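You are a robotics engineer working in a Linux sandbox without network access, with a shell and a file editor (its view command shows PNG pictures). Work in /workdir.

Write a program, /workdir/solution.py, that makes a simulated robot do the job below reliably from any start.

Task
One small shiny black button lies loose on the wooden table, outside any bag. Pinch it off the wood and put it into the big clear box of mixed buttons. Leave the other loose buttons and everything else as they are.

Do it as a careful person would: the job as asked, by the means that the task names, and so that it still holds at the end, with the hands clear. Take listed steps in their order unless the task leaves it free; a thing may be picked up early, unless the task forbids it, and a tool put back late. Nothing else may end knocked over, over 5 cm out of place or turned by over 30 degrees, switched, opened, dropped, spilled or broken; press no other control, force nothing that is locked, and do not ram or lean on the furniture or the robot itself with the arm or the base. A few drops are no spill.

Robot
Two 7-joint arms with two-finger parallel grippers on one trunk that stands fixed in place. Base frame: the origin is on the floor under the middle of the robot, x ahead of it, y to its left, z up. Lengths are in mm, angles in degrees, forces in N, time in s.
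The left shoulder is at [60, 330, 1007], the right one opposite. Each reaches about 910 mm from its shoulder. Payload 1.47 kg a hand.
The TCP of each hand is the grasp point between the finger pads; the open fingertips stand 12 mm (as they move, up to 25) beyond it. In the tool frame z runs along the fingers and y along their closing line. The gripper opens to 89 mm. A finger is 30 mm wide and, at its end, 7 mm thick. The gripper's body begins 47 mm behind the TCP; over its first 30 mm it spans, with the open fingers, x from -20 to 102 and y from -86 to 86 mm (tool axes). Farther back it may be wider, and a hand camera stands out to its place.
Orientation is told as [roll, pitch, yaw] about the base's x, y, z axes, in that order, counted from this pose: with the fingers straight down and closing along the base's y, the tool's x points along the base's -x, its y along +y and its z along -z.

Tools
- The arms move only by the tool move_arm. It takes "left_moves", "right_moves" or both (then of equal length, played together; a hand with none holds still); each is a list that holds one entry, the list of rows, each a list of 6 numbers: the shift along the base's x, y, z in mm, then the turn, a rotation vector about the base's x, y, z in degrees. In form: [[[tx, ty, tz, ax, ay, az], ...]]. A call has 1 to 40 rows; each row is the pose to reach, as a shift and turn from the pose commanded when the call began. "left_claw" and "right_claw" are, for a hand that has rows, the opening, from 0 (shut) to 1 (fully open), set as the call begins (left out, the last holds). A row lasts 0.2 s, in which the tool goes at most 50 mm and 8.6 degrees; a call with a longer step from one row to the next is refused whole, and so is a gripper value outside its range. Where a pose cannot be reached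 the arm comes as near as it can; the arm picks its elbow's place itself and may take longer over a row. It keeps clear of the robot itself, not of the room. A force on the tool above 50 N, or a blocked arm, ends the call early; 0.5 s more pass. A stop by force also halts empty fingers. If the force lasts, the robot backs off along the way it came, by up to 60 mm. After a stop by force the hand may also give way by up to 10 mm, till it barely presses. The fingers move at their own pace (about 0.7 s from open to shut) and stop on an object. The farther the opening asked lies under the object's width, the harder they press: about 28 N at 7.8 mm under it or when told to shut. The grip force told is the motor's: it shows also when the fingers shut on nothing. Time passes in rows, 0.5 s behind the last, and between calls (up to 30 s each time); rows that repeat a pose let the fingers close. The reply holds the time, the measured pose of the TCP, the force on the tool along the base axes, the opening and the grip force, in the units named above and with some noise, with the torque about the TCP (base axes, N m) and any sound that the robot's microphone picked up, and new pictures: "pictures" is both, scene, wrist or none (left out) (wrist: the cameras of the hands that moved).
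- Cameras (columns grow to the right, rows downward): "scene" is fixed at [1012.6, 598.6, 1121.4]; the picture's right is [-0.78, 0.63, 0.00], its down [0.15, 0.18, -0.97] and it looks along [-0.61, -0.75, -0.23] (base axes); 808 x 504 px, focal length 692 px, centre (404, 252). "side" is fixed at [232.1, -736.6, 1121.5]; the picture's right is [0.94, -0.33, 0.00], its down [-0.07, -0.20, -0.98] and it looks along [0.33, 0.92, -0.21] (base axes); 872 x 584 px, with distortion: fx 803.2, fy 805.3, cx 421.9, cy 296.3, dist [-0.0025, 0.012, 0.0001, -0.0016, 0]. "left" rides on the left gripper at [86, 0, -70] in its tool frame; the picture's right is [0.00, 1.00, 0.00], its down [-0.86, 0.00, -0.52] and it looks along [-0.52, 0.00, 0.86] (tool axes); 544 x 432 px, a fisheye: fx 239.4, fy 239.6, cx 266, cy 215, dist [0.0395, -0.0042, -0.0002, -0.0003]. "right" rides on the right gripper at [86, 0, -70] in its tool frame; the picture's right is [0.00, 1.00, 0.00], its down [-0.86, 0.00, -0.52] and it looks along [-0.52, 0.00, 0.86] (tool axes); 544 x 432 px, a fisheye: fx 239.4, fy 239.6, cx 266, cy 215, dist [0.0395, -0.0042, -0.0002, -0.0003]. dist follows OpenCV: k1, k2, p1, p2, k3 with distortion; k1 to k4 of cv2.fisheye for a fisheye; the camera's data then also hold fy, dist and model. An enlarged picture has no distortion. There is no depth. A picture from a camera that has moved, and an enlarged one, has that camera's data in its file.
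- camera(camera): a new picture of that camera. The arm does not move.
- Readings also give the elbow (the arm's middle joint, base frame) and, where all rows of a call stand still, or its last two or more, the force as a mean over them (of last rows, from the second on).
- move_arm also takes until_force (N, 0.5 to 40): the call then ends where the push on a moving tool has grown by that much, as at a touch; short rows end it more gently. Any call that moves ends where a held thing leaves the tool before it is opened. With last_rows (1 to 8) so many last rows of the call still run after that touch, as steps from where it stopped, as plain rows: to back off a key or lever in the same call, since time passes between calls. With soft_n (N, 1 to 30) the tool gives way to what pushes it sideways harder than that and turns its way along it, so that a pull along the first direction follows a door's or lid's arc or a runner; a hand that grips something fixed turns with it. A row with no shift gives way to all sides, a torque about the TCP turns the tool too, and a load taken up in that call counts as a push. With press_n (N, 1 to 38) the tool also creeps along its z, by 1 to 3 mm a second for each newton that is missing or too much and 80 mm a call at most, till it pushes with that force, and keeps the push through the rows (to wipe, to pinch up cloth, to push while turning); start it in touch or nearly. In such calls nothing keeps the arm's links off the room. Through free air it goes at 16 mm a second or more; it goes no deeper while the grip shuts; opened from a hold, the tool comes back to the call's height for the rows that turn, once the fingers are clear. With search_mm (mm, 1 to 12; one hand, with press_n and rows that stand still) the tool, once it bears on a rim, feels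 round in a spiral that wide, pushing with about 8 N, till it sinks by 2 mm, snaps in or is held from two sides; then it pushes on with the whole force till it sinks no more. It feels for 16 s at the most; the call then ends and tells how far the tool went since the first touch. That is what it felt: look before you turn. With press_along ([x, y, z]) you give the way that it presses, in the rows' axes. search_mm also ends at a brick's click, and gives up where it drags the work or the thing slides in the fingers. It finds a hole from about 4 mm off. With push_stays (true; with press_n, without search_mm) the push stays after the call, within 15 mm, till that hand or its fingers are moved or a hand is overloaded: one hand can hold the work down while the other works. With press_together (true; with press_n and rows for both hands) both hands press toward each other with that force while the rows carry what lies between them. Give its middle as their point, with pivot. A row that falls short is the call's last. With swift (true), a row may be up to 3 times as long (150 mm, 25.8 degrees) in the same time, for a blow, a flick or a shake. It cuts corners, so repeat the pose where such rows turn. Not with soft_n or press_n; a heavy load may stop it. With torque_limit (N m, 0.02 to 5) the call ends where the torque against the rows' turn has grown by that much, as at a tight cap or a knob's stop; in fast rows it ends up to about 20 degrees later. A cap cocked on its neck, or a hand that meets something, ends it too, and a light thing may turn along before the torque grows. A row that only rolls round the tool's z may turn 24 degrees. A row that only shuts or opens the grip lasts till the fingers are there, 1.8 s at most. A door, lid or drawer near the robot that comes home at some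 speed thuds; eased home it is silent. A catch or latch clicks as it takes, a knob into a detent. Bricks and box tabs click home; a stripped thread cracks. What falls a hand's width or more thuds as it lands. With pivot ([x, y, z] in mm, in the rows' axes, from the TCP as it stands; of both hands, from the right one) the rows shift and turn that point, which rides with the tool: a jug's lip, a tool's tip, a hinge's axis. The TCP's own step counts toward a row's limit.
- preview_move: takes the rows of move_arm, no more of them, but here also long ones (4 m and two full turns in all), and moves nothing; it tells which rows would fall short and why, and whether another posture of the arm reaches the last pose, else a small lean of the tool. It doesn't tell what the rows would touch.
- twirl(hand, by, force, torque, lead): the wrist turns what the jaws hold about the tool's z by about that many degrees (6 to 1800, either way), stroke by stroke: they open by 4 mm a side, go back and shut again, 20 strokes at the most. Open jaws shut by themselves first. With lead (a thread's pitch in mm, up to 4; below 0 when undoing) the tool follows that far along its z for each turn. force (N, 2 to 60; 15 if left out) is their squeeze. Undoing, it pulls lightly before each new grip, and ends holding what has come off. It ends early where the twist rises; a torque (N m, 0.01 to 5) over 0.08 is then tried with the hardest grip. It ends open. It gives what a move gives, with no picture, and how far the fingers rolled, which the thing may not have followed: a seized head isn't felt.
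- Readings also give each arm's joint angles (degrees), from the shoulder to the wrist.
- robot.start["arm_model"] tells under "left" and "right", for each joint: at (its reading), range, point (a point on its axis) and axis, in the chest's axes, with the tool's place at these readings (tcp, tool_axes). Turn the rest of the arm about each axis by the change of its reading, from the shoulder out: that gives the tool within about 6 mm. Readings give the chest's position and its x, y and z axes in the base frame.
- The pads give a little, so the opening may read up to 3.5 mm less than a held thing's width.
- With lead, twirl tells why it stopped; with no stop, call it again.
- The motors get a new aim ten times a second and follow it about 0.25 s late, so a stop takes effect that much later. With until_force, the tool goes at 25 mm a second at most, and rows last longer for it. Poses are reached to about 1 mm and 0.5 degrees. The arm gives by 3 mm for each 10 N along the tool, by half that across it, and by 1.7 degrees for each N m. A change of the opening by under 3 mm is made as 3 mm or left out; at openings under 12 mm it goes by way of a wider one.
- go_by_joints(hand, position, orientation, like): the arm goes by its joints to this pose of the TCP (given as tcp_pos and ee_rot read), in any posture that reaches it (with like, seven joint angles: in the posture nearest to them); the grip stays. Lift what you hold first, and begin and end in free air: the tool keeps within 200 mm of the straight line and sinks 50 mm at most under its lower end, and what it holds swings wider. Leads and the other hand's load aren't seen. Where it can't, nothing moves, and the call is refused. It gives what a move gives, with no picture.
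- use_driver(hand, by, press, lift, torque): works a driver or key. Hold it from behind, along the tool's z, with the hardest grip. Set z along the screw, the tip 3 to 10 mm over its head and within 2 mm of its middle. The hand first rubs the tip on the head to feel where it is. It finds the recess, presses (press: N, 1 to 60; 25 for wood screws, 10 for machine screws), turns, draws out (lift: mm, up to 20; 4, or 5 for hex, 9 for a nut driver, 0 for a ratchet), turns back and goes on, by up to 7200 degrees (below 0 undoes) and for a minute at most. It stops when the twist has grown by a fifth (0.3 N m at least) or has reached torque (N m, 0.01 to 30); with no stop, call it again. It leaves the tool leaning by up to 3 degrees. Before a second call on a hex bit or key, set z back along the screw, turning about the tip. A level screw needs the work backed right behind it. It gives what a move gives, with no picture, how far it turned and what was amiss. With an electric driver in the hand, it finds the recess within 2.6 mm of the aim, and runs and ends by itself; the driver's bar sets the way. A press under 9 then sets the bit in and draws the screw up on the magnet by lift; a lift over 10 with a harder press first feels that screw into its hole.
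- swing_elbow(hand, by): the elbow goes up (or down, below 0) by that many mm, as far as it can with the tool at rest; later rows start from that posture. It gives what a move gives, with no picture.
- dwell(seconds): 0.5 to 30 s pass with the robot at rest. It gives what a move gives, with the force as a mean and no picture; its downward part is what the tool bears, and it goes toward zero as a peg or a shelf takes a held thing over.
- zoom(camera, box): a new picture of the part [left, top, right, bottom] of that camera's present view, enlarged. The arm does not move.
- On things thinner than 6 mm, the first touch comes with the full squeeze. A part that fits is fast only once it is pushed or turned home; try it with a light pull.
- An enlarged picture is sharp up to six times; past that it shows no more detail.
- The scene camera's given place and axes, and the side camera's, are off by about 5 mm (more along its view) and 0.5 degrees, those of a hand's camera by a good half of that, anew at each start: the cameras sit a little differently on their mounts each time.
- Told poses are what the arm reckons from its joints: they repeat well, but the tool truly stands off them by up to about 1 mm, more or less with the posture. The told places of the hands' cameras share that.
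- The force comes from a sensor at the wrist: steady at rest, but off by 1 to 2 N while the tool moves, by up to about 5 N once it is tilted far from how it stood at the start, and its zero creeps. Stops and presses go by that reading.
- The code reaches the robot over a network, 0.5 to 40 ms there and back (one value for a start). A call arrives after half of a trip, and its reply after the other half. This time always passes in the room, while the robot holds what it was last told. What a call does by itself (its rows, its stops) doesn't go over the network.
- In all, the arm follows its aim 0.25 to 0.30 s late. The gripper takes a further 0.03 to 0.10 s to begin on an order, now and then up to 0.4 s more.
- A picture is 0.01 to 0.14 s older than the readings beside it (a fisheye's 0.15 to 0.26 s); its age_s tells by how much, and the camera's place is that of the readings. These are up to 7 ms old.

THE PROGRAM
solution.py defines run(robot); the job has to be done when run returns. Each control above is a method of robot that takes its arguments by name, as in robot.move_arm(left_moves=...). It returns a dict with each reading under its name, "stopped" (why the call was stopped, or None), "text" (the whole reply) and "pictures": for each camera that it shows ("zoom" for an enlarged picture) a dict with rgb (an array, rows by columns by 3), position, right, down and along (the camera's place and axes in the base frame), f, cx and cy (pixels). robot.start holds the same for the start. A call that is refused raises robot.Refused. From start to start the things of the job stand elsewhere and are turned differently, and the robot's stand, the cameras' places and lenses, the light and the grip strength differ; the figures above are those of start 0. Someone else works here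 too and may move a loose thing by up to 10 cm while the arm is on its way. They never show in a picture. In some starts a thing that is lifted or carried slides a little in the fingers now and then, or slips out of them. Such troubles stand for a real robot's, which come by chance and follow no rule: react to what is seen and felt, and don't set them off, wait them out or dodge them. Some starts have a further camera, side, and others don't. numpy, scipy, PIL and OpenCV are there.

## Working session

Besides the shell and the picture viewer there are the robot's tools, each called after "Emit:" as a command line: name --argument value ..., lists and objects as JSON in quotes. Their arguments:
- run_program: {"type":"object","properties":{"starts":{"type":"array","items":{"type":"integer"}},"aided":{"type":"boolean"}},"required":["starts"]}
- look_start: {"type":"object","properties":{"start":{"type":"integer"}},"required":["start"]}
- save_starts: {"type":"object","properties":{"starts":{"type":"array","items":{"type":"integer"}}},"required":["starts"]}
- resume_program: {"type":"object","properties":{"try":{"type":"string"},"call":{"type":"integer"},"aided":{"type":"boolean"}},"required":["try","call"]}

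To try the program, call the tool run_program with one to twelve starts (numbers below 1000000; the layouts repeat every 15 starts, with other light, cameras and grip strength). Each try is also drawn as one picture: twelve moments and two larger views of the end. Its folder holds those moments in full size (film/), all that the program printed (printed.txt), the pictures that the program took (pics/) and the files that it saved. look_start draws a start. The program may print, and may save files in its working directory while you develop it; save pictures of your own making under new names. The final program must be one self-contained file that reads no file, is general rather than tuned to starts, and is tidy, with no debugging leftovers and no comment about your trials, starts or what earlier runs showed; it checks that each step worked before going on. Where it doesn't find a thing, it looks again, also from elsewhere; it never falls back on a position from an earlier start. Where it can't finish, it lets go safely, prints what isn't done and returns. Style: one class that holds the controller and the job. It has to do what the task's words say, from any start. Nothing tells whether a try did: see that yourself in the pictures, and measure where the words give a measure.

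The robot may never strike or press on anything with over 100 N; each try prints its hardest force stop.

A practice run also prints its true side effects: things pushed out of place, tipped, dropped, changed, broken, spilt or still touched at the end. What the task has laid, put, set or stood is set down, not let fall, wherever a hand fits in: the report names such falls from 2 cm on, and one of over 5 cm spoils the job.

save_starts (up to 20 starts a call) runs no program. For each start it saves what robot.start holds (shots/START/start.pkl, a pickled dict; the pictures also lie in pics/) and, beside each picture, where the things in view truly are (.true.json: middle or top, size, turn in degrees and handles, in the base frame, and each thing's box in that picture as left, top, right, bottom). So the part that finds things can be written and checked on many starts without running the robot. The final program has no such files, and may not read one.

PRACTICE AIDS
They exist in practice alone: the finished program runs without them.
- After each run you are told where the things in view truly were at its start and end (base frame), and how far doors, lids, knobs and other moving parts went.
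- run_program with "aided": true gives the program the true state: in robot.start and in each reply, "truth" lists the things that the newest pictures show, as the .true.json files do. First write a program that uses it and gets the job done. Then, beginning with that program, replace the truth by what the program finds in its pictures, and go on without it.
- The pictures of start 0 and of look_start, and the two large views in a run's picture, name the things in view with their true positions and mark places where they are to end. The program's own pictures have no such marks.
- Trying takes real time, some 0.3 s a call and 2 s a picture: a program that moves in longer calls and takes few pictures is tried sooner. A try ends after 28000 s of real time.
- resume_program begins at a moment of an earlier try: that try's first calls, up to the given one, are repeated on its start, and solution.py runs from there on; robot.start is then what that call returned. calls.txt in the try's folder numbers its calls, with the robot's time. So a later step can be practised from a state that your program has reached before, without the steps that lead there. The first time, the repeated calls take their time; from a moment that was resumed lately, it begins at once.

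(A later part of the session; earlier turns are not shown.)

Emit:
run_program --starts '[31,4,30,13,33,35,36,37]' --aided true

```text
start 31: the program ran to its end; ended at 67 s after 48 calls; force stops 0; side effects: none; picture: runs/015_start31/film.png
truly, at the start (base frame, mm): small button middle [395.0, 206.0, 741.0], turned 1.0 degrees; button box middle [652.0, -70.0, 779.0], turned -44.0 degrees; large button middle [538.0, 44.0, 742.0], turned 52.0 degrees; baseball cap middle [507.0, 317.0, 768.0]; large button middle [554.0, 71.0, 742.0], turned 12.0 degrees; zip bag middle [511.0, 124.0, 740.0]; large button middle [581.0, 87.0, 742.0], turned -28.0 degrees
truly, at the end (base frame, mm): small button middle [623.0, -41.0, 795.0], turned -24.0 degrees; button box middle [652.0, -70.0, 779.0], turned -44.0 degrees; zip bag middle [511.0, 124.0, 740.0]; large button middle [581.0, 87.0, 742.0], turned -28.0 degrees; large button middle [554.0, 71.0, 742.0], turned 12.0 degrees; baseball cap middle [507.0, 317.0, 768.0]; small button middle [621.0, 109.0, 741.0], turned 79.0 degrees; large button middle [538.0, 44.0, 742.0], turned 52.0 degrees; zip bag middle [649.0, 133.0, 741.0]; zip bag middle [681.0, 191.0, 740.0]; zip bag middle [681.0, 209.0, 741.0]; zip bag middle [705.0, 124.0, 743.0]; zip bag middle [713.0, 235.0, 742.0]; large button middle [708.0, 40.0, 742.0], turned 110.0 degrees; bag of large cream buttons middle [751.0, 84.0, 753.0], turned -45.0 degrees; bag of blue buttons middle [769.0, 117.0, 746.0], turned -45.0 degrees
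Done: the black button is in the box.
pinch:ok carry:ok set_down:ok(69) table_is_clear:ok

start 4: the program ran to its end; ended at 577 s after 1125 calls; force stops 0; side effects: button black was dropped, not set down; small button was let fall 8 cm into its place; picture: runs/015_start4/film.png
truly, at the start (base frame, mm): small button middle [474.0, 209.0, 741.0], turned -42.0 degrees; button box middle [722.0, -71.0, 779.0], turned -44.0 degrees; large button middle [608.0, 43.0, 742.0], turned 52.0 degrees; large button middle [625.0, 71.0, 742.0], turned 12.0 degrees; baseball cap middle [578.0, 316.0, 768.0]; zip bag middle [581.0, 124.0, 740.0]; large button middle [652.0, 87.0, 742.0], turned -28.0 degrees; small button middle [692.0, 108.0, 741.0], turned 79.0 degrees
truly, at the end (base frame, mm): small button middle [698.0, 132.0, 742.0], turned -58.0 degrees; button box middle [722.0, -71.0, 779.0], turned -44.0 degrees; zip bag middle [723.0, 133.0, 741.0]; small button middle [692.0, 108.0, 741.0], turned 79.0 degrees; large button middle [652.0, 87.0, 742.0], turned -28.0 degrees; zip bag middle [776.0, 124.0, 743.0]; zip bag middle [752.0, 191.0, 740.0]; zip bag middle [752.0, 209.0, 741.0]; large button middle [625.0, 71.0, 742.0], turned 12.0 degrees; bag of large cream buttons middle [822.0, 83.0, 753.0], turned -45.0 degrees; zip bag middle [581.0, 124.0, 740.0]; large button middle [778.0, 39.0, 742.0], turned 110.0 degrees; large button middle [608.0, 43.0, 742.0], turned 52.0 degrees; zip bag middle [784.0, 235.0, 742.0]; bag of blue buttons middle [839.0, 117.0, 746.0], turned -45.0 degrees; bag of small white buttons middle [848.0, 160.0, 753.0], turned -45.0 degrees
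Not done: the black button is not in the box, since the button would not stay in the fingers.
pinch:ok carry:NO(h=85 w=0.0 out=-11 heap=67.0) pinch:NO(h=2 w=24.0 out=33 heap=67.0) pinch:NO(h=1 w=24.0 out=39 heap=67.0) pinch:NO(h=1 w=24.0 out=41 heap=67.0) pinch:NO(h=1 w=24.0 out=39 heap=67.0) pinch:NO(h=1 w=24.0 out=39 heap=67.0) pinch:NO(h=1 w=24.0 out=38 heap=67.0) pinch:NO(h=1 w=24.0 out=42 heap=67.0) pinch:NO(h=1 w=24.0 out=40 heap=67.0) pinch:NO(h=1 w=24.0 out=40 heap=67.0) pinch:NO(h=1 w=24.0 out=40 heap=67.0) pinch:NO(h=1 w=24.0 out=41 heap=67.0)

start 30: the program ran to its end; ended at 67 s after 48 calls; force stops 0; side effects: small button was let fall 2 cm into its place; picture: runs/015_start30/film.png
truly, at the start (base frame, mm): small button middle [443.0, 164.0, 741.0], turned 13.0 degrees; button box middle [652.0, -70.0, 779.0], turned -44.0 degrees; large button middle [538.0, 44.0, 742.0], turned 52.0 degrees; baseball cap middle [507.0, 317.0, 768.0]; large button middle [554.0, 71.0, 742.0], turned 12.0 degrees; large button middle [581.0, 87.0, 742.0], turned -28.0 degrees; zip bag middle [511.0, 124.0, 740.0]; small button middle [621.0, 109.0, 741.0], turned 79.0 degrees; large button middle [708.0, 40.0, 742.0], turned 110.0 degrees
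truly, at the end (base frame, mm): small button middle [604.0, -41.0, 791.0], turned -122.0 degrees; button box middle [652.0, -70.0, 779.0], turned -44.0 degrees; zip bag middle [511.0, 124.0, 740.0]; large button middle [581.0, 87.0, 742.0], turned -28.0 degrees; large button middle [554.0, 71.0, 742.0], turned 12.0 degrees; baseball cap middle [507.0, 317.0, 768.0]; small button middle [621.0, 109.0, 741.0], turned 79.0 degrees; large button middle [538.0, 44.0, 742.0], turned 52.0 degrees; zip bag middle [649.0, 133.0, 741.0]; zip bag middle [681.0, 191.0, 740.0]; zip bag middle [681.0, 209.0, 741.0]; zip bag middle [705.0, 124.0, 743.0]; zip bag middle [713.0, 235.0, 742.0]; large button middle [708.0, 40.0, 742.0], turned 110.0 degrees; bag of large cream buttons middle [751.0, 84.0, 753.0], turned -45.0 degrees; bag of blue buttons middle [769.0, 117.0, 746.0], turned -45.0 degrees
Done: the black button is in the box.
pinch:ok carry:ok set_down:ok(69) table_is_clear:ok

start 13: the program ran to its end; ended at 66 s after 43 calls; force stops 0; side effects: none; picture: runs/015_start13/film.png
truly, at the start (base frame, mm): small button middle [401.0, 169.0, 741.0], turned -130.0 degrees; button box middle [687.0, -106.0, 779.0], turned -44.0 degrees; baseball cap middle [542.0, 281.0, 768.0]; zip bag middle [546.0, 89.0, 740.0]; large button middle [590.0, 36.0, 742.0], turned 12.0 degrees; large button middle [573.0, 8.0, 742.0], turned 52.0 degrees; large button middle [616.0, 52.0, 742.0], turned -28.0 degrees; small button middle [656.0, 73.0, 741.0], turned 79.0 degrees; zip bag middle [685.0, 98.0, 741.0]; zip bag middle [716.0, 174.0, 741.0]; zip bag middle [716.0, 156.0, 740.0]; zip bag middle [748.0, 200.0, 742.0]
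truly, at the end (base frame, mm): small button middle [643.0, -103.0, 791.0], turned -165.0 degrees; button box middle [687.0, -106.0, 779.0], turned -44.0 degrees; baseball cap middle [542.0, 281.0, 768.0]; zip bag middle [546.0, 89.0, 740.0]; large button middle [590.0, 36.0, 742.0], turned 12.0 degrees; large button middle [616.0, 52.0, 742.0], turned -28.0 degrees; large button middle [573.0, 8.0, 742.0], turned 52.0 degrees; small button middle [656.0, 73.0, 741.0], turned 79.0 degrees; zip bag middle [685.0, 98.0, 741.0]; zip bag middle [716.0, 174.0, 741.0]; zip bag middle [716.0, 156.0, 740.0]; zip bag middle [741.0, 89.0, 743.0]; zip bag middle [748.0, 200.0, 742.0]; bag of a few white buttons middle [767.0, 250.0, 743.0], turned -45.0 degrees; large button middle [743.0, 4.0, 742.0], turned 110.0 degrees; bag of large cream buttons middle [787.0, 48.0, 753.0], turned -45.0 degrees
Done: the black button is in the box.
pinch:ok carry:ok set_down:ok(69) table_is_clear:ok

start 33: the program ran to its end; ended at 68 s after 46 calls; force stops 0; side effects: none; picture: runs/015_start33/film.png
truly, at the start (base frame, mm): small button middle [439.0, 176.0, 741.0], turned 110.0 degrees; button box middle [687.0, -35.0, 779.0], turned -44.0 degrees; baseball cap middle [542.0, 352.0, 768.0]; zip bag middle [546.0, 160.0, 740.0]; large button middle [573.0, 79.0, 742.0], turned 52.0 degrees; large button middle [590.0, 107.0, 742.0], turned 12.0 degrees; large button middle [616.0, 122.0, 742.0], turned -28.0 degrees; small button middle [656.0, 144.0, 741.0], turned 79.0 degrees
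truly, at the end (base frame, mm): small button middle [653.0, -27.0, 791.0], turned -59.0 degrees; button box middle [687.0, -35.0, 779.0], turned -44.0 degrees; zip bag middle [546.0, 160.0, 740.0]; large button middle [590.0, 107.0, 742.0], turned 12.0 degrees; large button middle [573.0, 79.0, 742.0], turned 52.0 degrees; large button middle [616.0, 122.0, 742.0], turned -28.0 degrees; small button middle [656.0, 144.0, 741.0], turned 79.0 degrees; baseball cap middle [542.0, 352.0, 768.0]; zip bag middle [685.0, 169.0, 741.0]; zip bag middle [716.0, 227.0, 740.0]; zip bag middle [716.0, 244.0, 741.0]; zip bag middle [741.0, 159.0, 743.0]; large button middle [743.0, 75.0, 742.0], turned 110.0 degrees; bag of large cream buttons middle [787.0, 119.0, 753.0], turned -45.0 degrees; zip bag middle [748.0, 271.0, 742.0]; bag of blue buttons middle [804.0, 152.0, 746.0], turned -45.0 degrees
Done: the black button is in the box.
pinch:ok carry:ok set_down:ok(69) table_is_clear:ok

start 35: the program ran to its end; ended at 74 s after 47 calls; force stops 0; side effects: none; picture: runs/015_start35/film.png
truly, at the start (base frame, mm): small button middle [415.0, 275.0, 741.0], turned 134.0 degrees; button box middle [722.0, 0.0, 779.0], turned -44.0 degrees; baseball cap middle [577.0, 387.0, 768.0]; zip bag middle [581.0, 195.0, 740.0]; large button middle [625.0, 142.0, 742.0], turned 12.0 degrees; large button middle [652.0, 158.0, 742.0], turned -28.0 degrees; zip bag middle [752.0, 280.0, 741.0]; small button middle [692.0, 179.0, 741.0], turned 79.0 degrees; large button middle [608.0, 114.0, 742.0], turned 52.0 degrees; zip bag middle [720.0, 204.0, 741.0]; zip bag middle [752.0, 262.0, 740.0]; zip bag middle [783.0, 306.0, 742.0]; bag of a few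 white buttons middle [802.0, 356.0, 743.0], turned -45.0 degrees; zip bag middle [776.0, 195.0, 743.0]
truly, at the end (base frame, mm): small button middle [706.0, 41.0, 785.0], turned 42.0 degrees; button box middle [722.0, 0.0, 779.0], turned -44.0 degrees; zip bag middle [581.0, 195.0, 740.0]; large button middle [608.0, 114.0, 742.0], turned 52.0 degrees; large button middle [625.0, 142.0, 742.0], turned 12.0 degrees; large button middle [652.0, 158.0, 742.0], turned -28.0 degrees; small button middle [692.0, 179.0, 741.0], turned 79.0 degrees; baseball cap middle [577.0, 387.0, 768.0]; zip bag middle [720.0, 204.0, 741.0]; zip bag middle [776.0, 195.0, 743.0]; zip bag middle [752.0, 262.0, 740.0]; large button middle [778.0, 110.0, 742.0], turned 110.0 degrees; zip bag middle [752.0, 280.0, 741.0]; bag of large cream buttons middle [822.0, 154.0, 753.0], turned -45.0 degrees; zip bag middle [783.0, 306.0, 742.0]; bag of blue buttons middle [839.0, 188.0, 746.0], turned -45.0 degrees
Done: the black button is in the box.
pinch:ok carry:ok set_down:ok(71) table_is_clear:ok

start 36: the program ran to its end; ended at 74 s after 60 calls; force stops 0; side effects: none; picture: runs/015_start36/film.png
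truly, at the start (base frame, mm): small button middle [641.0, 251.0, 741.0], turned 159.0 degrees; button box middle [687.0, -35.0, 779.0], turned -44.0 degrees; baseball cap middle [542.0, 352.0, 768.0]; large button middle [573.0, 79.0, 742.0], turned 52.0 degrees; large button middle [590.0, 107.0, 742.0], turned 12.0 degrees; zip bag middle [546.0, 160.0, 740.0]; large button middle [616.0, 122.0, 742.0], turned -28.0 degrees
truly, at the end (base frame, mm): small button middle [669.0, 8.0, 789.0], turned 121.0 degrees; button box middle [687.0, -35.0, 779.0], turned -44.0 degrees; zip bag middle [546.0, 160.0, 740.0]; large button middle [590.0, 107.0, 742.0], turned 12.0 degrees; large button middle [573.0, 79.0, 742.0], turned 52.0 degrees; large button middle [616.0, 122.0, 742.0], turned -28.0 degrees; small button middle [656.0, 144.0, 741.0], turned 79.0 degrees; baseball cap middle [542.0, 352.0, 768.0]; zip bag middle [685.0, 169.0, 741.0]; zip bag middle [716.0, 227.0, 740.0]; zip bag middle [716.0, 244.0, 741.0]; zip bag middle [741.0, 159.0, 743.0]; large button middle [743.0, 75.0, 742.0], turned 110.0 degrees; bag of large cream buttons middle [787.0, 119.0, 753.0], turned -45.0 degrees; zip bag middle [748.0, 271.0, 742.0]; bag of blue buttons middle [804.0, 152.0, 746.0], turned -45.0 degrees
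Done: the black button is in the box.
pinch:ok carry:ok set_down:ok(69) table_is_clear:ok

start 37: the program ran to its end; ended at 68 s after 49 calls; force stops 0; side effects: small button was let fall 3 cm into its place; picture: runs/015_start37/film.png
truly, at the start (base frame, mm): small button middle [407.0, 206.0, 741.0], turned -171.0 degrees; button box middle [722.0, -71.0, 779.0], turned -44.0 degrees; baseball cap middle [578.0, 316.0, 768.0]
truly, at the end (base frame, mm): small button middle [683.0, -23.0, 780.0], turned -114.0 degrees; button box middle [722.0, -71.0, 779.0], turned -44.0 degrees; zip bag middle [581.0, 124.0, 740.0]; baseball cap middle [578.0, 316.0, 768.0]; large button middle [625.0, 71.0, 742.0], turned 12.0 degrees; large button middle [608.0, 43.0, 742.0], turned 52.0 degrees; large button middle [652.0, 87.0, 742.0], turned -28.0 degrees; small button middle [692.0, 108.0, 741.0], turned 79.0 degrees; zip bag middle [720.0, 133.0, 741.0]; zip bag middle [752.0, 191.0, 740.0]; zip bag middle [752.0, 209.0, 741.0]; zip bag middle [776.0, 124.0, 743.0]; zip bag middle [784.0, 235.0, 742.0]; large button middle [778.0, 39.0, 742.0], turned 110.0 degrees; bag of large cream buttons middle [822.0, 83.0, 753.0], turned -45.0 degrees; bag of a few white buttons middle [803.0, 285.0, 743.0], turned -45.0 degrees
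Done: the black button is in the box.
pinch:ok carry:ok set_down:ok(70) table_is_clear:ok
```

```bash
cd /workdir; ls; cat job.py
```

```text
__pycache__
base.py
blobs.pkl
data.py
devwrap.py
dl.py
explore8.py
geo.py
hd.py
job.py
job_v1.py
mont.py
ov.py
pics
runs
shots
solution.py
start0
t1.py
t10.py
t11.py
t12.py
t13.py
t14.py
t15.py
t16.py
t17.py
t18.py
t19.py
t2.py
t3.py
t4.py
t5.py
t6.py
t7.py
t8.py
t9.py
v
vis.py
"""Pinch the loose black button off the table and set it down in the box of mixed buttons.

The left hand does the job; the right one stands aside and keeps its camera on the box.
Lengths are in mm, angles in degrees and forces in N.
"""
import cv2
import numpy as np
from scipy import ndimage
from scipy.spatial.transform import Rotation

# The things of the job.
BUTTON_WIDTH, BUTTON_THICKNESS = 12.0, 3.0
BOX_SIZE, BOX_HEIGHT, RIM_WIDTH = np.array([262.0, 178.0]), 78.0, 10.0

# The hand, in tool axes.
TOOL_DOWN = np.diag([-1.0, 1.0, -1.0])
CAMERA_MOUNT = np.array([86.0, 0.0, -70.0])
FULL_OPENING, OPENING = 89.0, 24.0
TIP = 25.3  # how far the fingertips stand beyond the TCP at small openings
FINGER_WIDTH, FINGER_THICKNESS = 30.0, 7.0
TIP_EDGE = 13.1  # x of the fingertips' outline as the hand's camera sees it
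# Its parts as (height over the fingertips, least x, most x, half width along y).
HAND_PARTS = [(0, -15, 15, 19), (17, -15, 15, 27), (38, -20, 20, 45), (45, -20, 20, 58),
              (72, -30, 40, 62), (85, -30, 102, 62)]

# Where the hands look from, as (x, y, yaw); the left hand's places come in stereo pairs.
LOOK_Z = 1040.0
WATCH_POST = (620.0, -350.0, 5.0)
LOOKOUTS = [((650.0, 130.0, 45.0), (530.0, 150.0, 45.0)),
            ((700.0, 330.0, 45.0), (600.0, 390.0, 45.0)),
            ((400.0, 300.0, 90.0), (400.0, 180.0, 90.0)),
            ((620.0, 0.0, 10.0), (500.0, 0.0, 10.0))]
ELBOW_UP = [20.0, 0.0, 0.0, 100.0, 0.0, 80.0, -115.0]  # a posture far from the joints' ends
MAP_CENTRE, MAP_HALF, MAP_STEP = (620.0, 100.0), 480.0, 3.0

WOOD, FILM = 0.28, 0.12  # least warmth of bare wood, and of wood seen through film
BOX_MATCH = 0.45  # least score of a fit that counts as the box
STRAY = 150.0  # how far the button may have gone from where it was last known to be
CLEARANCE = 10.0  # kept between the moving hand and whatever is under it
CROSSING = BOX_HEIGHT + 7.0  # height of the fingertips as they carry the button over the rim
HOVER = BOX_HEIGHT + 25.0  # fingertips this high pass well over everything on the table
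HEAP_GAP = 4.0  # left between the fingertips and the highest buttons in the box
TOUCH = 3.0
ATTEMPTS = 12


def turn(yaw):
    cos, sin = np.cos(np.radians(yaw)), np.sin(np.radians(yaw))
    return np.array([[cos, -sin], [sin, cos]])


def tool_plane(yaw):
    """The x and y axes of the upright tool, as columns in the base's x and y."""
    return turn(yaw) @ TOOL_DOWN[:2, :2]


def square_grid(centre, half, step):
    ticks = np.arange(-half, half + step / 2, step)
    return np.dstack(np.meshgrid(centre[0] + ticks, centre[1] + ticks, indexing="ij"))


def at_height(points, z):
    return np.concatenate([points, np.full((*np.shape(points)[:-1], 1), z)], axis=-1)


def sample(layer, grid, points):
    """The values that a layer over a square grid has at these points."""
    cells = (points - grid[0, 0]) / (grid[1, 0, 0] - grid[0, 0, 0])
    return ndimage.map_coordinates(layer, np.moveaxis(cells, -1, 0), order=0, mode="nearest")


def peak(score):
    return np.unravel_index(np.argmax(score), score.shape)


def blur(image, sigma):
    return cv2.GaussianBlur(image.astype(np.float32), (0, 0), sigma)


def mean_under(image, mask):
    """For each pixel, the image's mean under the mask centred on it."""
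    kernel = (mask / mask.sum()).astype(np.float32)
    return cv2.filter2D(image.astype(np.float32), -1, kernel, borderType=cv2.BORDER_CONSTANT)


def morph(mask, operation, diameter):
    size = int(round(diameter)) | 1
    disc = cv2.getStructuringElement(cv2.MORPH_ELLIPSE, (size, size))
    return cv2.morphologyEx(mask.astype(np.uint8), operation, disc) > 0


def warmth(image):
    """Red against blue, whatever the brightness: high on wood, 0 on grey, below 0 on blue."""
    return (image[..., 0] - image[..., 2]) / (image[..., 0] + image[..., 2] + 12.0)


def woody(image, least=WOOD):
    red, green, blue = np.moveaxis(image, -1, 0)
    hue = (green - blue) / np.maximum(red - blue, 1.0)
    return (warmth(image) > least) & (hue > 0.25) & (hue < 0.85)


def detail(image, fine, coarse):
    grey = np.log(image.mean(axis=-1) + 12.0)
    return blur(grey, fine) - blur(grey, coarse)


def project(picture, points):
    """Pixel columns and rows of base-frame points, and whether they lie in the picture."""
    axes = np.array([picture["right"], picture["down"], picture["along"]])
    x, y, z = np.moveaxis((points - picture["position"]) @ axes.T, -1, 0)
    radius = np.hypot(x, y) + 1e-9
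    angle = np.arctan2(radius, z)
    if picture.get("model") == "fisheye":
        reach = angle * np.polyval([*picture["dist"][::-1], 1.0], angle ** 2)
    else:
        reach = radius / np.maximum(z, 1e-3)
    column = picture["cx"] + picture["f"] * reach * x / radius
    row = picture["cy"] + picture.get("fy", picture["f"]) * reach * y / radius
    rows, columns = picture["rgb"].shape[:2]
    inside = (column > 0) & (column < columns - 1) & (row > 0) & (row < rows - 1)
    return column, row, inside & (angle < np.radians(61.0))


def behind_hand(picture, points):
    """Which points the hand, opened to OPENING, hides from its own camera."""
    x, y, z = np.moveaxis((points - picture["position"]) @ picture["tool"], -1, 0)
    scale = (CAMERA_MOUNT[0] - FINGER_WIDTH / 2) / np.maximum(-x, 1e-6)
    across, depth = np.abs(y * scale), CAMERA_MOUNT[2] + z * scale
    fingers = across < np.interp(depth, [-30, -15, 5, TIP], [62, 34, 29, 22])
    return (depth < -30) | (fingers & (depth < TIP + 5))


def colours_at(picture, points):
    column, row, inside = project(picture, points)
    image = cv2.remap(picture["rgb"], np.float32(column), np.float32(row), cv2.INTER_LINEAR)
    return image.astype(np.float32), inside


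def top_view(picture, grid, z):
    """The picture laid onto a level grid at height z, and where it shows that grid."""
    points = at_height(grid, z)
    image, inside = colours_at(picture, points)
    return image, inside & ~behind_hand(picture, points)


def likeness(pair, grid, z):
    """How well two pictures agree at each grid point, if what they show there is at height z."""
    (first, seen_first), (second, seen_second) = (top_view(p, grid, z) for p in pair)
    a, b = detail(first, 0.7, 4.0), detail(second, 0.7, 4.0)
    spread = np.sqrt((blur(a * a, 3.0) + 1e-4) * (blur(b * b, 3.0) + 1e-4))
    return blur(a * b, 3.0) / spread * (seen_first & seen_second), woody(first) & woody(second)


def table_height(pair, grid):
    """The height at which the wood in two pictures agrees best, or None."""
    levels = np.arange(LOOK_Z - 500.0, LOOK_Z - 150.0, 3.0)
    scores = []
    for z in levels:
        agreement, wood = likeness(pair, grid, z)
        scores.append(agreement[wood].sum() / max(wood.sum(), 2000))
    return levels[np.argmax(scores)] if max(scores) > 0.4 else None


def stereo_heights(pair, grid, table_z, step):
    """How high over the table the things on a grid stand; NaN where the pictures don't tell."""
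    heights = np.arange(0.0, BOX_HEIGHT + 8.0, step)
    agreement = np.array([likeness(pair, grid, table_z + height)[0] for height in heights])
    return np.where(agreement.max(axis=0) > 0.6, heights[agreement.argmax(axis=0)], np.nan)


def fit_box(picture, grid, table_z):
    """(score, middle, yaw) of the best bright rim of the box's size around a busy filling."""
    step = grid[1, 0, 0] - grid[0, 0, 0]
    image, seen = top_view(picture, grid, table_z + BOX_HEIGHT)
    slope = np.gradient(blur(np.log(image[..., 2] + 15.0), 3.0 / step), step)
    hessian = np.array([np.gradient(part, step) for part in slope])
    busy = np.sqrt(blur(detail(image, 1.5 / step, 6.0 / step) ** 2, 6.0 / step)) * seen
    busy = np.minimum(busy / np.percentile(busy[seen], 95), 1.0)
    around = square_grid((0.0, 0.0), 56 * step, step)
    best = (0.0, None, None)
    for yaw in range(-90, 90, 2):
        outward = np.abs(around @ turn(yaw)) - BOX_SIZE / 2
        bends = [np.einsum("i,ijkl,j->kl", axis, hessian, axis) for axis in turn(yaw).T]
        rim = 0.0
        for across, along in ((0, 1), (1, 0)):
            ridge = np.clip((-bends[across] - np.abs(bends[along])) / 0.005, 0.0, 1.0) * seen
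            sides = (np.abs(outward[..., across] + 4.0) < 2.0) & (outward[..., along] < -30.0)
            rim = rim + mean_under(ridge, sides) / 2
        score = rim * mean_under(busy, (outward < -25.0).all(axis=-1))
        if score.max() > best[0]:
            best = (score.max(), grid[peak(score)], yaw)
    return best


def black_buttons(picture, centre, half, table_z):
    """Every dark, colourless spot of the button's size that has wood or film around it."""
    step = 0.4
    grid = square_grid(centre, half, step)
    image, seen = top_view(picture, grid, table_z + BUTTON_THICKNESS)
    image = blur(image, 1.0)
    red = image[..., 0]
    ground = cv2.morphologyEx(red, cv2.MORPH_CLOSE, np.ones((int(22 / step),) * 2, np.uint8))
    dark = seen & ((red < 0.45 * ground) | ((red < 0.62 * ground) & (warmth(image) < 0.2)))
    dark = morph(morph(dark, cv2.MORPH_CLOSE, 2.0 / step), cv2.MORPH_OPEN, 2.4 / step)
    labels = ndimage.label(dark)[0]
    pad, found = int(8 / step), []
    for label, bounds in enumerate(ndimage.find_objects(labels), 1):
        if any(part.start < pad or part.stop > len(grid) - pad for part in bounds):
            continue
        window = tuple(slice(part.start - pad, part.stop + pad) for part in bounds)
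        spot, patch = labels[window] == label, image[window]
        points = grid[window][spot]
        if not 20.0 < len(points) * step ** 2 < 260.0:
            continue
        spread, axes = np.linalg.eigh(np.cov(points.T))
        width, length = 4 * np.sqrt(np.abs(spread))
        inward, outward = (ndimage.distance_transform_edt(side) * step for side in (spot, ~spot))
        ring = (outward > 2.5) & (outward < 7.0)
        core = np.median(patch[inward > inward.max() / 2], axis=0)
        around = np.median(patch[ring], axis=0)
        free = woody(patch, FILM)[ring].mean()
        if (9.5 < length < 21.0 and free > 0.7 and seen[window][ring].mean() > 0.9
                and -0.2 < warmth(core) < 0.55 * warmth(around)
                and core.max() < 0.55 * around.mean()):
            found.append({"place": points.mean(axis=0), "width": width, "axis": axes[:, 1],
                          "free": free, "on_wood": woody(patch)[ring].mean() > 0.8})
    return found


def between_jaws(picture, opening, aim, on_edge):
    """The button's tool x and y near `aim`, measured from the fingertips around it, or None."""
    grid = square_grid((0.0, 0.0), 32.0, 0.25)
    points = picture["tcp"] + at_height(grid, TIP) @ picture["tool"].T
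    warm = np.maximum(warmth(blur(colours_at(picture, points)[0], 1.0)), 0.0)
    x, y = np.moveaxis(grid, -1, 0)
    back, out = TIP_EDGE - x, np.abs(y) - opening / 2
    tips = (back > 0) & (back < 4) & (out > 0) & (out < FINGER_THICKNESS)
    beside = (back > -3) & (back < 4) & (out > -3) & (out < FINGER_THICKNESS + 4) & ~tips
    score = (mean_under(warm, beside) - mean_under(warm, tips)) * (np.abs(grid).max(axis=-1) < 10)
    if score.max() < 0.08:
        return None
    camera_error = grid[peak(score)]
    if on_edge:
        outline, parallax = np.maximum(np.abs(x) - 6.5, np.abs(y) - BUTTON_THICKNESS / 2), 5.5
    else:
        outline, parallax = np.hypot(x, y) - BUTTON_WIDTH / 2, 3.0
    places = grid - camera_error + [parallax, 0.0]
    in_gap = (np.abs(places - aim) < [10.0, opening / 2 - 4.0]).all(axis=-1)
    score = (mean_under(warm, (outline > 0.5) & (outline < 2)) - mean_under(warm, outline < 0))
    score *= in_gap
    return places[peak(score)] if score.max() > 0.12 else None


def hand_underside(yaw, margin):
    """Points under the hand's parts, from the TCP, and their heights over the fingertips."""
    points = square_grid((0.0, 0.0), 120.0, MAP_STEP).reshape(-1, 2)
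    x, y = (points @ tool_plane(yaw)).T
    heights = np.full(len(points), np.inf)
    for height, least, most, half in reversed(HAND_PARTS):
        heights[(x > least - margin) & (x < most + margin) & (np.abs(y) < half + margin)] = height
    return points[np.isfinite(heights)], heights[np.isfinite(heights)]


class ButtonJob:
    def __init__(self, robot):
        self.robot = robot
        self.state = robot.start
        self.yaw = 0.0
        self.map = square_grid(MAP_CENTRE, MAP_HALF, MAP_STEP)
        self.wood = np.zeros(self.map.shape[:2], bool)
        self.relief = np.full(self.map.shape[:2], np.nan)  # heights over the table
        self.inland = None  # distances from the table's edge, below 0 off the table
        self.table_z = None
        self.box = None  # its middle and yaw
        self.heap_top = None
        self.last_place = None  # where the button was last seen or held
        self.missed_yaws = []

    # Moving

    def tcp(self, hand="left"):
        return np.array(self.state[f"{hand}_tcp_pos"], float)

    def attitude(self, hand="left"):
        return Rotation.from_euler("xyz", self.state[f"{hand}_ee_rot"], degrees=True)

    def opening(self):
        return self.state["left_gripper_width"]

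    def holding(self):
        return self.state["left_gripper_force"] > 5.0 and 1.2 < self.opening() < BUTTON_WIDTH + 2.0

    def tip_height(self):
        return self.tcp()[2] - TIP - self.table_z

    def over(self, place, height):
        """The TCP position that puts the fingertips this high over a place on the table."""
        return np.array([*place, self.table_z + height + TIP])

    def rows(self, points, yaw, hand="left", step=45.0):
        """Rows that take a hand through these TCP positions, upright and turned to this yaw."""
        twist = Rotation.from_euler("z", yaw, degrees=True) * self.attitude(hand).inv()
        twist = twist.as_rotvec(degrees=True)
        corners = np.vstack([self.tcp(hand), points]) - self.tcp(hand)
        least = np.linalg.norm(twist) / 8.0 / (len(corners) - 1)
        shifts = []
        for start, end in zip(corners, corners[1:]):
            count = int(max(np.linalg.norm(end - start) / step, least)) + 1
            shifts.extend(np.linspace(start, end, count + 1)[1:])
        return np.hstack([shifts, np.linspace(np.zeros(3), twist, len(shifts) + 1)[1:]]).tolist()

    def play(self, rows, hand="left", opening=None, **options):
        """Play rows on one hand; returns why the call stopped early, if it did."""
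        options[f"{hand}_moves"] = [rows]
        if opening is not None:
            options[f"{hand}_claw"] = opening / FULL_OPENING
        self.state = self.robot.move_arm(**options)
        return self.state["stopped"]

    def move(self, points, yaw=None, step=45.0, **options):
        self.yaw = self.yaw if yaw is None else yaw
< truncated lines 363-395 >
...                              orientation=[0.0, 0.0, yaw], like=ELBOW_UP)
        except self.robot.Refused:
            print("The left arm goes on in the posture that it has.")

    # Looking

    def placed(self, picture, hand):
        """The picture, with the pose of the hand that took it."""
        tool = self.attitude(hand).as_matrix() @ TOOL_DOWN
        return {**picture, "tcp": self.tcp(hand), "tool": tool}

    def look(self, hand="left"):
        """A picture from a hand's camera, once the arms have come to rest."""
        self.state = self.robot.dwell(seconds=0.5)
        return self.placed(self.robot.camera(camera=hand)["pictures"][hand], hand)

    def look_from(self, lookout):
        self.rise()
        self.travel([*lookout[:2], LOOK_Z], lookout[2], opening=OPENING)
        return self.look()

    def enlarge(self, picture, centre, half, z):
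        """A sharp picture of a level square in the left camera's view, or None if out of view."""
        column, row, inside = project(picture, at_height(square_grid(centre, half, half / 10), z))
        if inside.mean() < 0.15:
            return None
        box = [int(column[inside].min()), int(row[inside].min()),
               int(column[inside].max()) + 1, int(row[inside].max()) + 1]
        return self.placed(self.robot.zoom(camera="left", box=box)["pictures"]["zoom"], "left")

    def map_wood(self, picture):
        """Add a picture to the maps of the bare wood and of the table's edge."""
        image, seen = top_view(picture, self.map, self.table_z)
        self.wood |= seen & woody(blur(image, 0.7))
        labels = ndimage.label(morph(self.wood, cv2.MORPH_OPEN, 15.0 / MAP_STEP))[0]
        areas = np.bincount(labels.ravel(), weights=labels.ravel() > 0)
        boards = np.argwhere((areas > 0.1 * areas.max())[labels])[:, ::-1].astype(np.int32)
        table = cv2.fillConvexPoly(np.zeros(labels.shape, np.uint8), cv2.convexHull(boards), 1)
        self.inland = MAP_STEP * (ndimage.distance_transform_edt(table)
                                  - ndimage.distance_transform_edt(1 - table))

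    def map_relief(self, pair):
        """Add a stereo pair to the map of how high things stand on the table."""
        self.relief = np.fmin(self.relief, stereo_heights(pair, self.map, self.table_z, 4.0))

    def survey(self):
        """Map the table, find the box on it and measure how high the buttons lie in it."""
        for lookouts in LOOKOUTS:
            pair = [self.look_from(lookout) for lookout in lookouts]
            self.table_z = self.table_z or table_height(pair, self.map)
            if self.table_z is None:
                continue
            for picture in pair:
                self.map_wood(picture)
            self.map_relief(pair)
            fits = [fit_box(picture, self.map, self.table_z) for picture in pair]
            score, *self.box = max(fits, key=lambda fit: fit[0])
            if score < BOX_MATCH:
                continue
            grid = square_grid(self.box[0], 72.0, 1.2)
            heap = stereo_heights(pair, grid, self.table_z, 1.0)[self.outside_box(grid) < -55.0]
            if np.isfinite(heap).mean() > 0.5:
                self.heap_top = min(np.nanpercentile(heap, 97), BOX_HEIGHT)
                return
        raise RuntimeError("the box of buttons was not found on the table")

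    def follow_box(self):
        """Check with the right hand's camera that nobody has moved the box."""
        score, middle, yaw = fit_box(self.look("right"), self.map, self.table_z)
        if score > BOX_MATCH and np.linalg.norm(middle - self.box[0]) > 30.0:
            self.box = [middle, yaw]

    def outside_box(self, points):
        """How far points lie outside the box's rim, seen from above; below 0 inside."""
        middle, yaw = self.box
        return (np.abs((points - middle) @ turn(yaw)) - BOX_SIZE / 2).max(axis=-1)

    def spot_in_box(self):
        """The place on the box's long axis, well inside the rim, that is nearest to the hand."""
        middle, yaw = self.box
        axis, room = turn(yaw)[:, 0], (BOX_SIZE[0] - BOX_SIZE[1]) / 2
        return middle + axis * np.clip((self.tcp()[:2] - middle) @ axis, -room, room)

    def obstacles(self):
        """The map of how high things stand; what could not be measured counts as tall."""
        heights = np.where(self.wood | (self.inland < 2 * MAP_STEP), 0.0, self.relief)
        gap, nearest = ndimage.distance_transform_edt(np.isnan(heights), return_indices=True)
        heights = np.where(gap * MAP_STEP < 15.0, heights[tuple(nearest)], BOX_HEIGHT)
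        heights = ndimage.median_filter(heights, size=5)
        outside = self.outside_box(self.map)
        heights[outside < 0.0] = BOX_HEIGHT
        heights[outside < -RIM_WIDTH] = self.heap_top
        return np.minimum(heights, BOX_HEIGHT)

    def buttons_on_table(self, picture, centre, half):
        """The black buttons on the table that an enlarged part of this picture shows."""
        close_up = self.enlarge(picture, centre, half, self.table_z)
        buttons = black_buttons(close_up, centre, half, self.table_z) if close_up else []
        return [{**button, "picture": close_up} for button in buttons
                if self.outside_box(button["place"]) > -10.0
                and sample(self.inland, self.map, button["place"][None])[0] > -5.0]

    def scan(self, picture):
        """Yield the black buttons in the left camera's view, going through it tile by tile."""
        pitch = 0.6 * (picture["position"][2] - self.table_z)
        ahead = picture["position"][:2] + 0.2 * pitch * turn(self.yaw)[:, 0]
        tiles = square_grid(ahead, pitch, pitch).reshape(-1, 2)
        for centre in sorted(tiles, key=lambda tile: np.linalg.norm(tile - ahead)):
            image, seen = top_view(picture, square_grid(centre, pitch / 2, 3.0), self.table_z)
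            if (seen & woody(image)).mean() > 0.02:
                yield from self.buttons_on_table(picture, centre, pitch / 2 + 20.0)

    def sightings(self):
        """Yield the black buttons seen from where the hand is, then from every lookout."""
        yield from self.scan(self.look())
        for lookouts in LOOKOUTS:
            pair = []
            for lookout in lookouts:
                pair.append(self.look_from(lookout))
                self.map_wood(pair[-1])
                yield from self.scan(pair[-1])
            self.map_relief(pair)

    def search(self):
        """The button on bare wood, else the likeliest one near where it was last; or None."""
        nearby = []
        for button in self.sightings():
            if button["on_wood"]:
                return button
            if self.last_place is not None and np.hypot(*button["place"] - self.last_place) < STRAY:
                nearby.append(button)
        return max(nearby, key=lambda button: button["free"], default=None)

    # Pinching

    def plan_pinch(self, button, on_edge):
        """The yaw, and the button's place along the pads, that leave the hand the most room."""
        place, step = button["place"], 0.5
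        grid = square_grid(place, 45.0, step)
        image, seen = top_view(button["picture"], grid, self.table_z)
        warm = warmth(blur(image, 1.0))
        distance = np.linalg.norm(grid - place, axis=-1)
        ground = np.median(warm[(distance > 9.0) & (distance < 14.0)])
        foreign = seen & (warm < 0.72 * ground) & (distance > 9.0)
        foreign = morph(foreign, cv2.MORPH_OPEN, 1.5 / step) | (distance > 60.0)
        crowding = np.clip(1.0 - ndimage.distance_transform_edt(~foreign) * step / 5.0, 0.0, 1.0)
        sweep = square_grid((0.0, 0.0), OPENING / 2 + FINGER_THICKNESS, 1.0).reshape(-1, 2)
        sweep = sweep[np.abs(sweep[:, 0]) <= FINGER_WIDTH / 2]
        obstacles = self.obstacles()
        plans = []
        for yaw in range(5, 185, 5):
            axes = tool_plane(yaw)
            points, heights = hand_underside(yaw, 0.0)
            points, heights = points[heights > 20.0], heights[heights > 20.0]
            # A button that shoots out of the jaws goes along their closing line.
            shot = sample(self.inland, self.map, place + np.outer([-40.0, 40.0], axes[:, 1])).min()
            cost = max(50.0 - shot, 0.0) / 5.0 + abs(yaw - 45.0) / 60.0
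            cost += sum(abs(yaw - missed) < 15.0 for missed in self.missed_yaws)
            if on_edge:
                cost += 1000.0 * (button["axis"] @ axes[:, 1]) ** 2
            for offset in range(-9, 10):
                centre = place - offset * axes[:, 0]
                clash = sample(obstacles, self.map, centre + points) - heights
                crowd = sample(crowding, grid, centre + sweep @ axes.T).sum()
                plans.append((cost + offset ** 2 / 12.0 + crowd / 8.0
                              + np.maximum(clash, 0.0).sum() / 20.0, yaw, offset))
        return min(plans)[1:]

    def straddle(self, place, yaw, offset, on_edge):
        """Stand the open fingers on the table on both sides of the button."""
        axes, aim = tool_plane(yaw), np.array([offset, 0.0])
        self.travel(self.over(place - axes @ aim, HOVER), yaw)
        for _ in range(3):
            if not self.feel_down(-20.0) or self.tip_height() > 18.0:
                return False
            tips = self.tcp() - [0.0, 0.0, TIP]
            picture = self.enlarge(self.look(), tips[:2], 30.0, tips[2])
            seen = between_jaws(picture, self.opening(), aim, on_edge)
            if seen is None:
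                return False
            error = seen - aim
            if np.abs(error).max() < 2.5:
                self.table_z = tips[2]
                return True
            self.travel([self.tcp() + [0.0, 0.0, 16.0], self.tcp() + [*(axes @ error), 16.0]])
        return False

    def pinch(self, button):
        """Look at the button from straight above, then take it between the fingertips."""
        self.last_place = place = button["place"]
        self.rise()
        aside = place - CAMERA_MOUNT[0] * tool_plane(self.yaw)[:, 0]
        self.travel(self.over(aside, HOVER), opening=OPENING)
        buttons = [seen for seen in self.buttons_on_table(self.look(), place, 70.0)
                   if np.linalg.norm(seen["place"] - place) < 30.0]
        if not buttons:
            return False
        button = max(buttons, key=lambda seen: seen["free"])
        on_edge = button["width"] < BUTTON_WIDTH / 2
        yaw, offset = self.plan_pinch(button, on_edge)
        if self.straddle(button["place"], yaw, offset, on_edge):
            self.stay(press_n=TOUCH)
            self.stay(4, opening=0.0, press_n=TOUCH)
            if self.holding() and (on_edge or self.opening() > BUTTON_WIDTH - 4.0):
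                return True
        self.missed_yaws.append(yaw)
        return False

    # Carrying

    def route(self, goal):
        """TCP positions of a low way to the goal, round tall things and back from the edge."""
        obstacles = self.obstacles()
        lowest = np.zeros_like(obstacles)
        points, heights = hand_underside(self.yaw, CLEARANCE)
        for height in np.unique(heights):
            cells = np.rint(points[heights == height] / MAP_STEP).astype(int) + 40
            footprint = np.zeros((81, 81), np.uint8)
            footprint[tuple(cells.T)] = 1
            lowest = np.maximum(lowest, cv2.dilate(obstacles, footprint) - height)
        toll = 1.0 + lowest / 10.0 + np.clip(50.0 - self.inland, 0.0, None) / 15.0
        start = self.tcp()[:2]
        bends = square_grid((start + goal) / 2, 240.0, 15.0).reshape(-1, 1, 2)
        t = np.linspace(0.0, 1.0, 121)[:, None]
        curves = (1 - t) ** 2 * start + 2 * t * (1 - t) * bends + t ** 2 * goal
        steps = np.linalg.norm(np.gradient(curves, axis=1), axis=-1)
        best = np.argmin((sample(toll, self.map, curves) * steps).sum(axis=1))
        curve, way = curves[best], np.cumsum(steps[best])
        needed = np.minimum(sample(lowest, self.map, curve) + CLEARANCE, CROSSING)
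        stops, stride = np.linspace(way[0], way[-1], int(way[-1] / 22.0) + 2, retstep=True)
        # The arm lags behind its aim, so it starts to climb a whole stride early.
        return [self.over(curve[np.abs(way - stop).argmin()],
                          needed[(way > stop - stride / 2) & (way < stop + stride)].max())
                for stop in stops]

    def carry(self):
        """Take the button over the rim, as low as is safe all the way; False if it slips out."""
        self.follow_box()
        for _ in range(3):
            self.move(self.route(self.spot_in_box()))
            if self.holding():
                self.follow_box()
            if not self.holding():
                return False
            if self.outside_box(self.tcp()[:2]) < -40.0:
                return True
        raise RuntimeError("the hand did not get over the box")

    def set_down(self):
        """Lower the button to the heap and let go; fingers that dig in would bring others out."""
        self.feel_down(self.heap_top + HEAP_GAP)
        if not self.holding():
            return False
        if self.tip_height() > self.heap_top + HEAP_GAP + 5.0:
            raise RuntimeError("the fingers did not get down to the buttons in the box")
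        self.let_go()
        return True

    def table_is_clear(self):
        """Let the heap settle, draw back and see that the button has not come out of the box."""
        self.state = self.robot.dwell(seconds=15.0)
        return not any(button["on_wood"] for button in self.scan(self.look_from(LOOKOUTS[0][1])))

    # The job

    def put_button_in_box(self):
        fell_over_box = False
        for _ in range(ATTEMPTS):
            button = self.search()
            if not button and fell_over_box:
                print("The button slipped out over the box and is nowhere on the table.")
                return
            if not button:
                raise RuntimeError("no loose black button was found on the table")
            if self.pinch(button) and self.carry() and self.set_down() and self.table_is_clear():
                return
            self.last_place = self.tcp()[:2]
            fell_over_box = self.outside_box(self.last_place) < CLEARANCE
            self.let_go()
        raise RuntimeError("the button would not stay in the fingers")

    def back_out(self):
        """Lay a button that is still held back on the table, and lift the hand clear."""
        if self.holding():
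            self.move(self.route(self.last_place))
            self.feel_down(-20.0)
        self.let_go()

    def run(self):
        try:
            self.get_ready()
            self.survey()
            self.put_button_in_box()
            print("Done: the black button is in the box.")
        except (RuntimeError, self.robot.Refused) as reason:
            print(f"Not done: the black button is not in the box, since {reason}.")
            self.back_out()


def run(robot):
    ButtonJob(robot).run()
```

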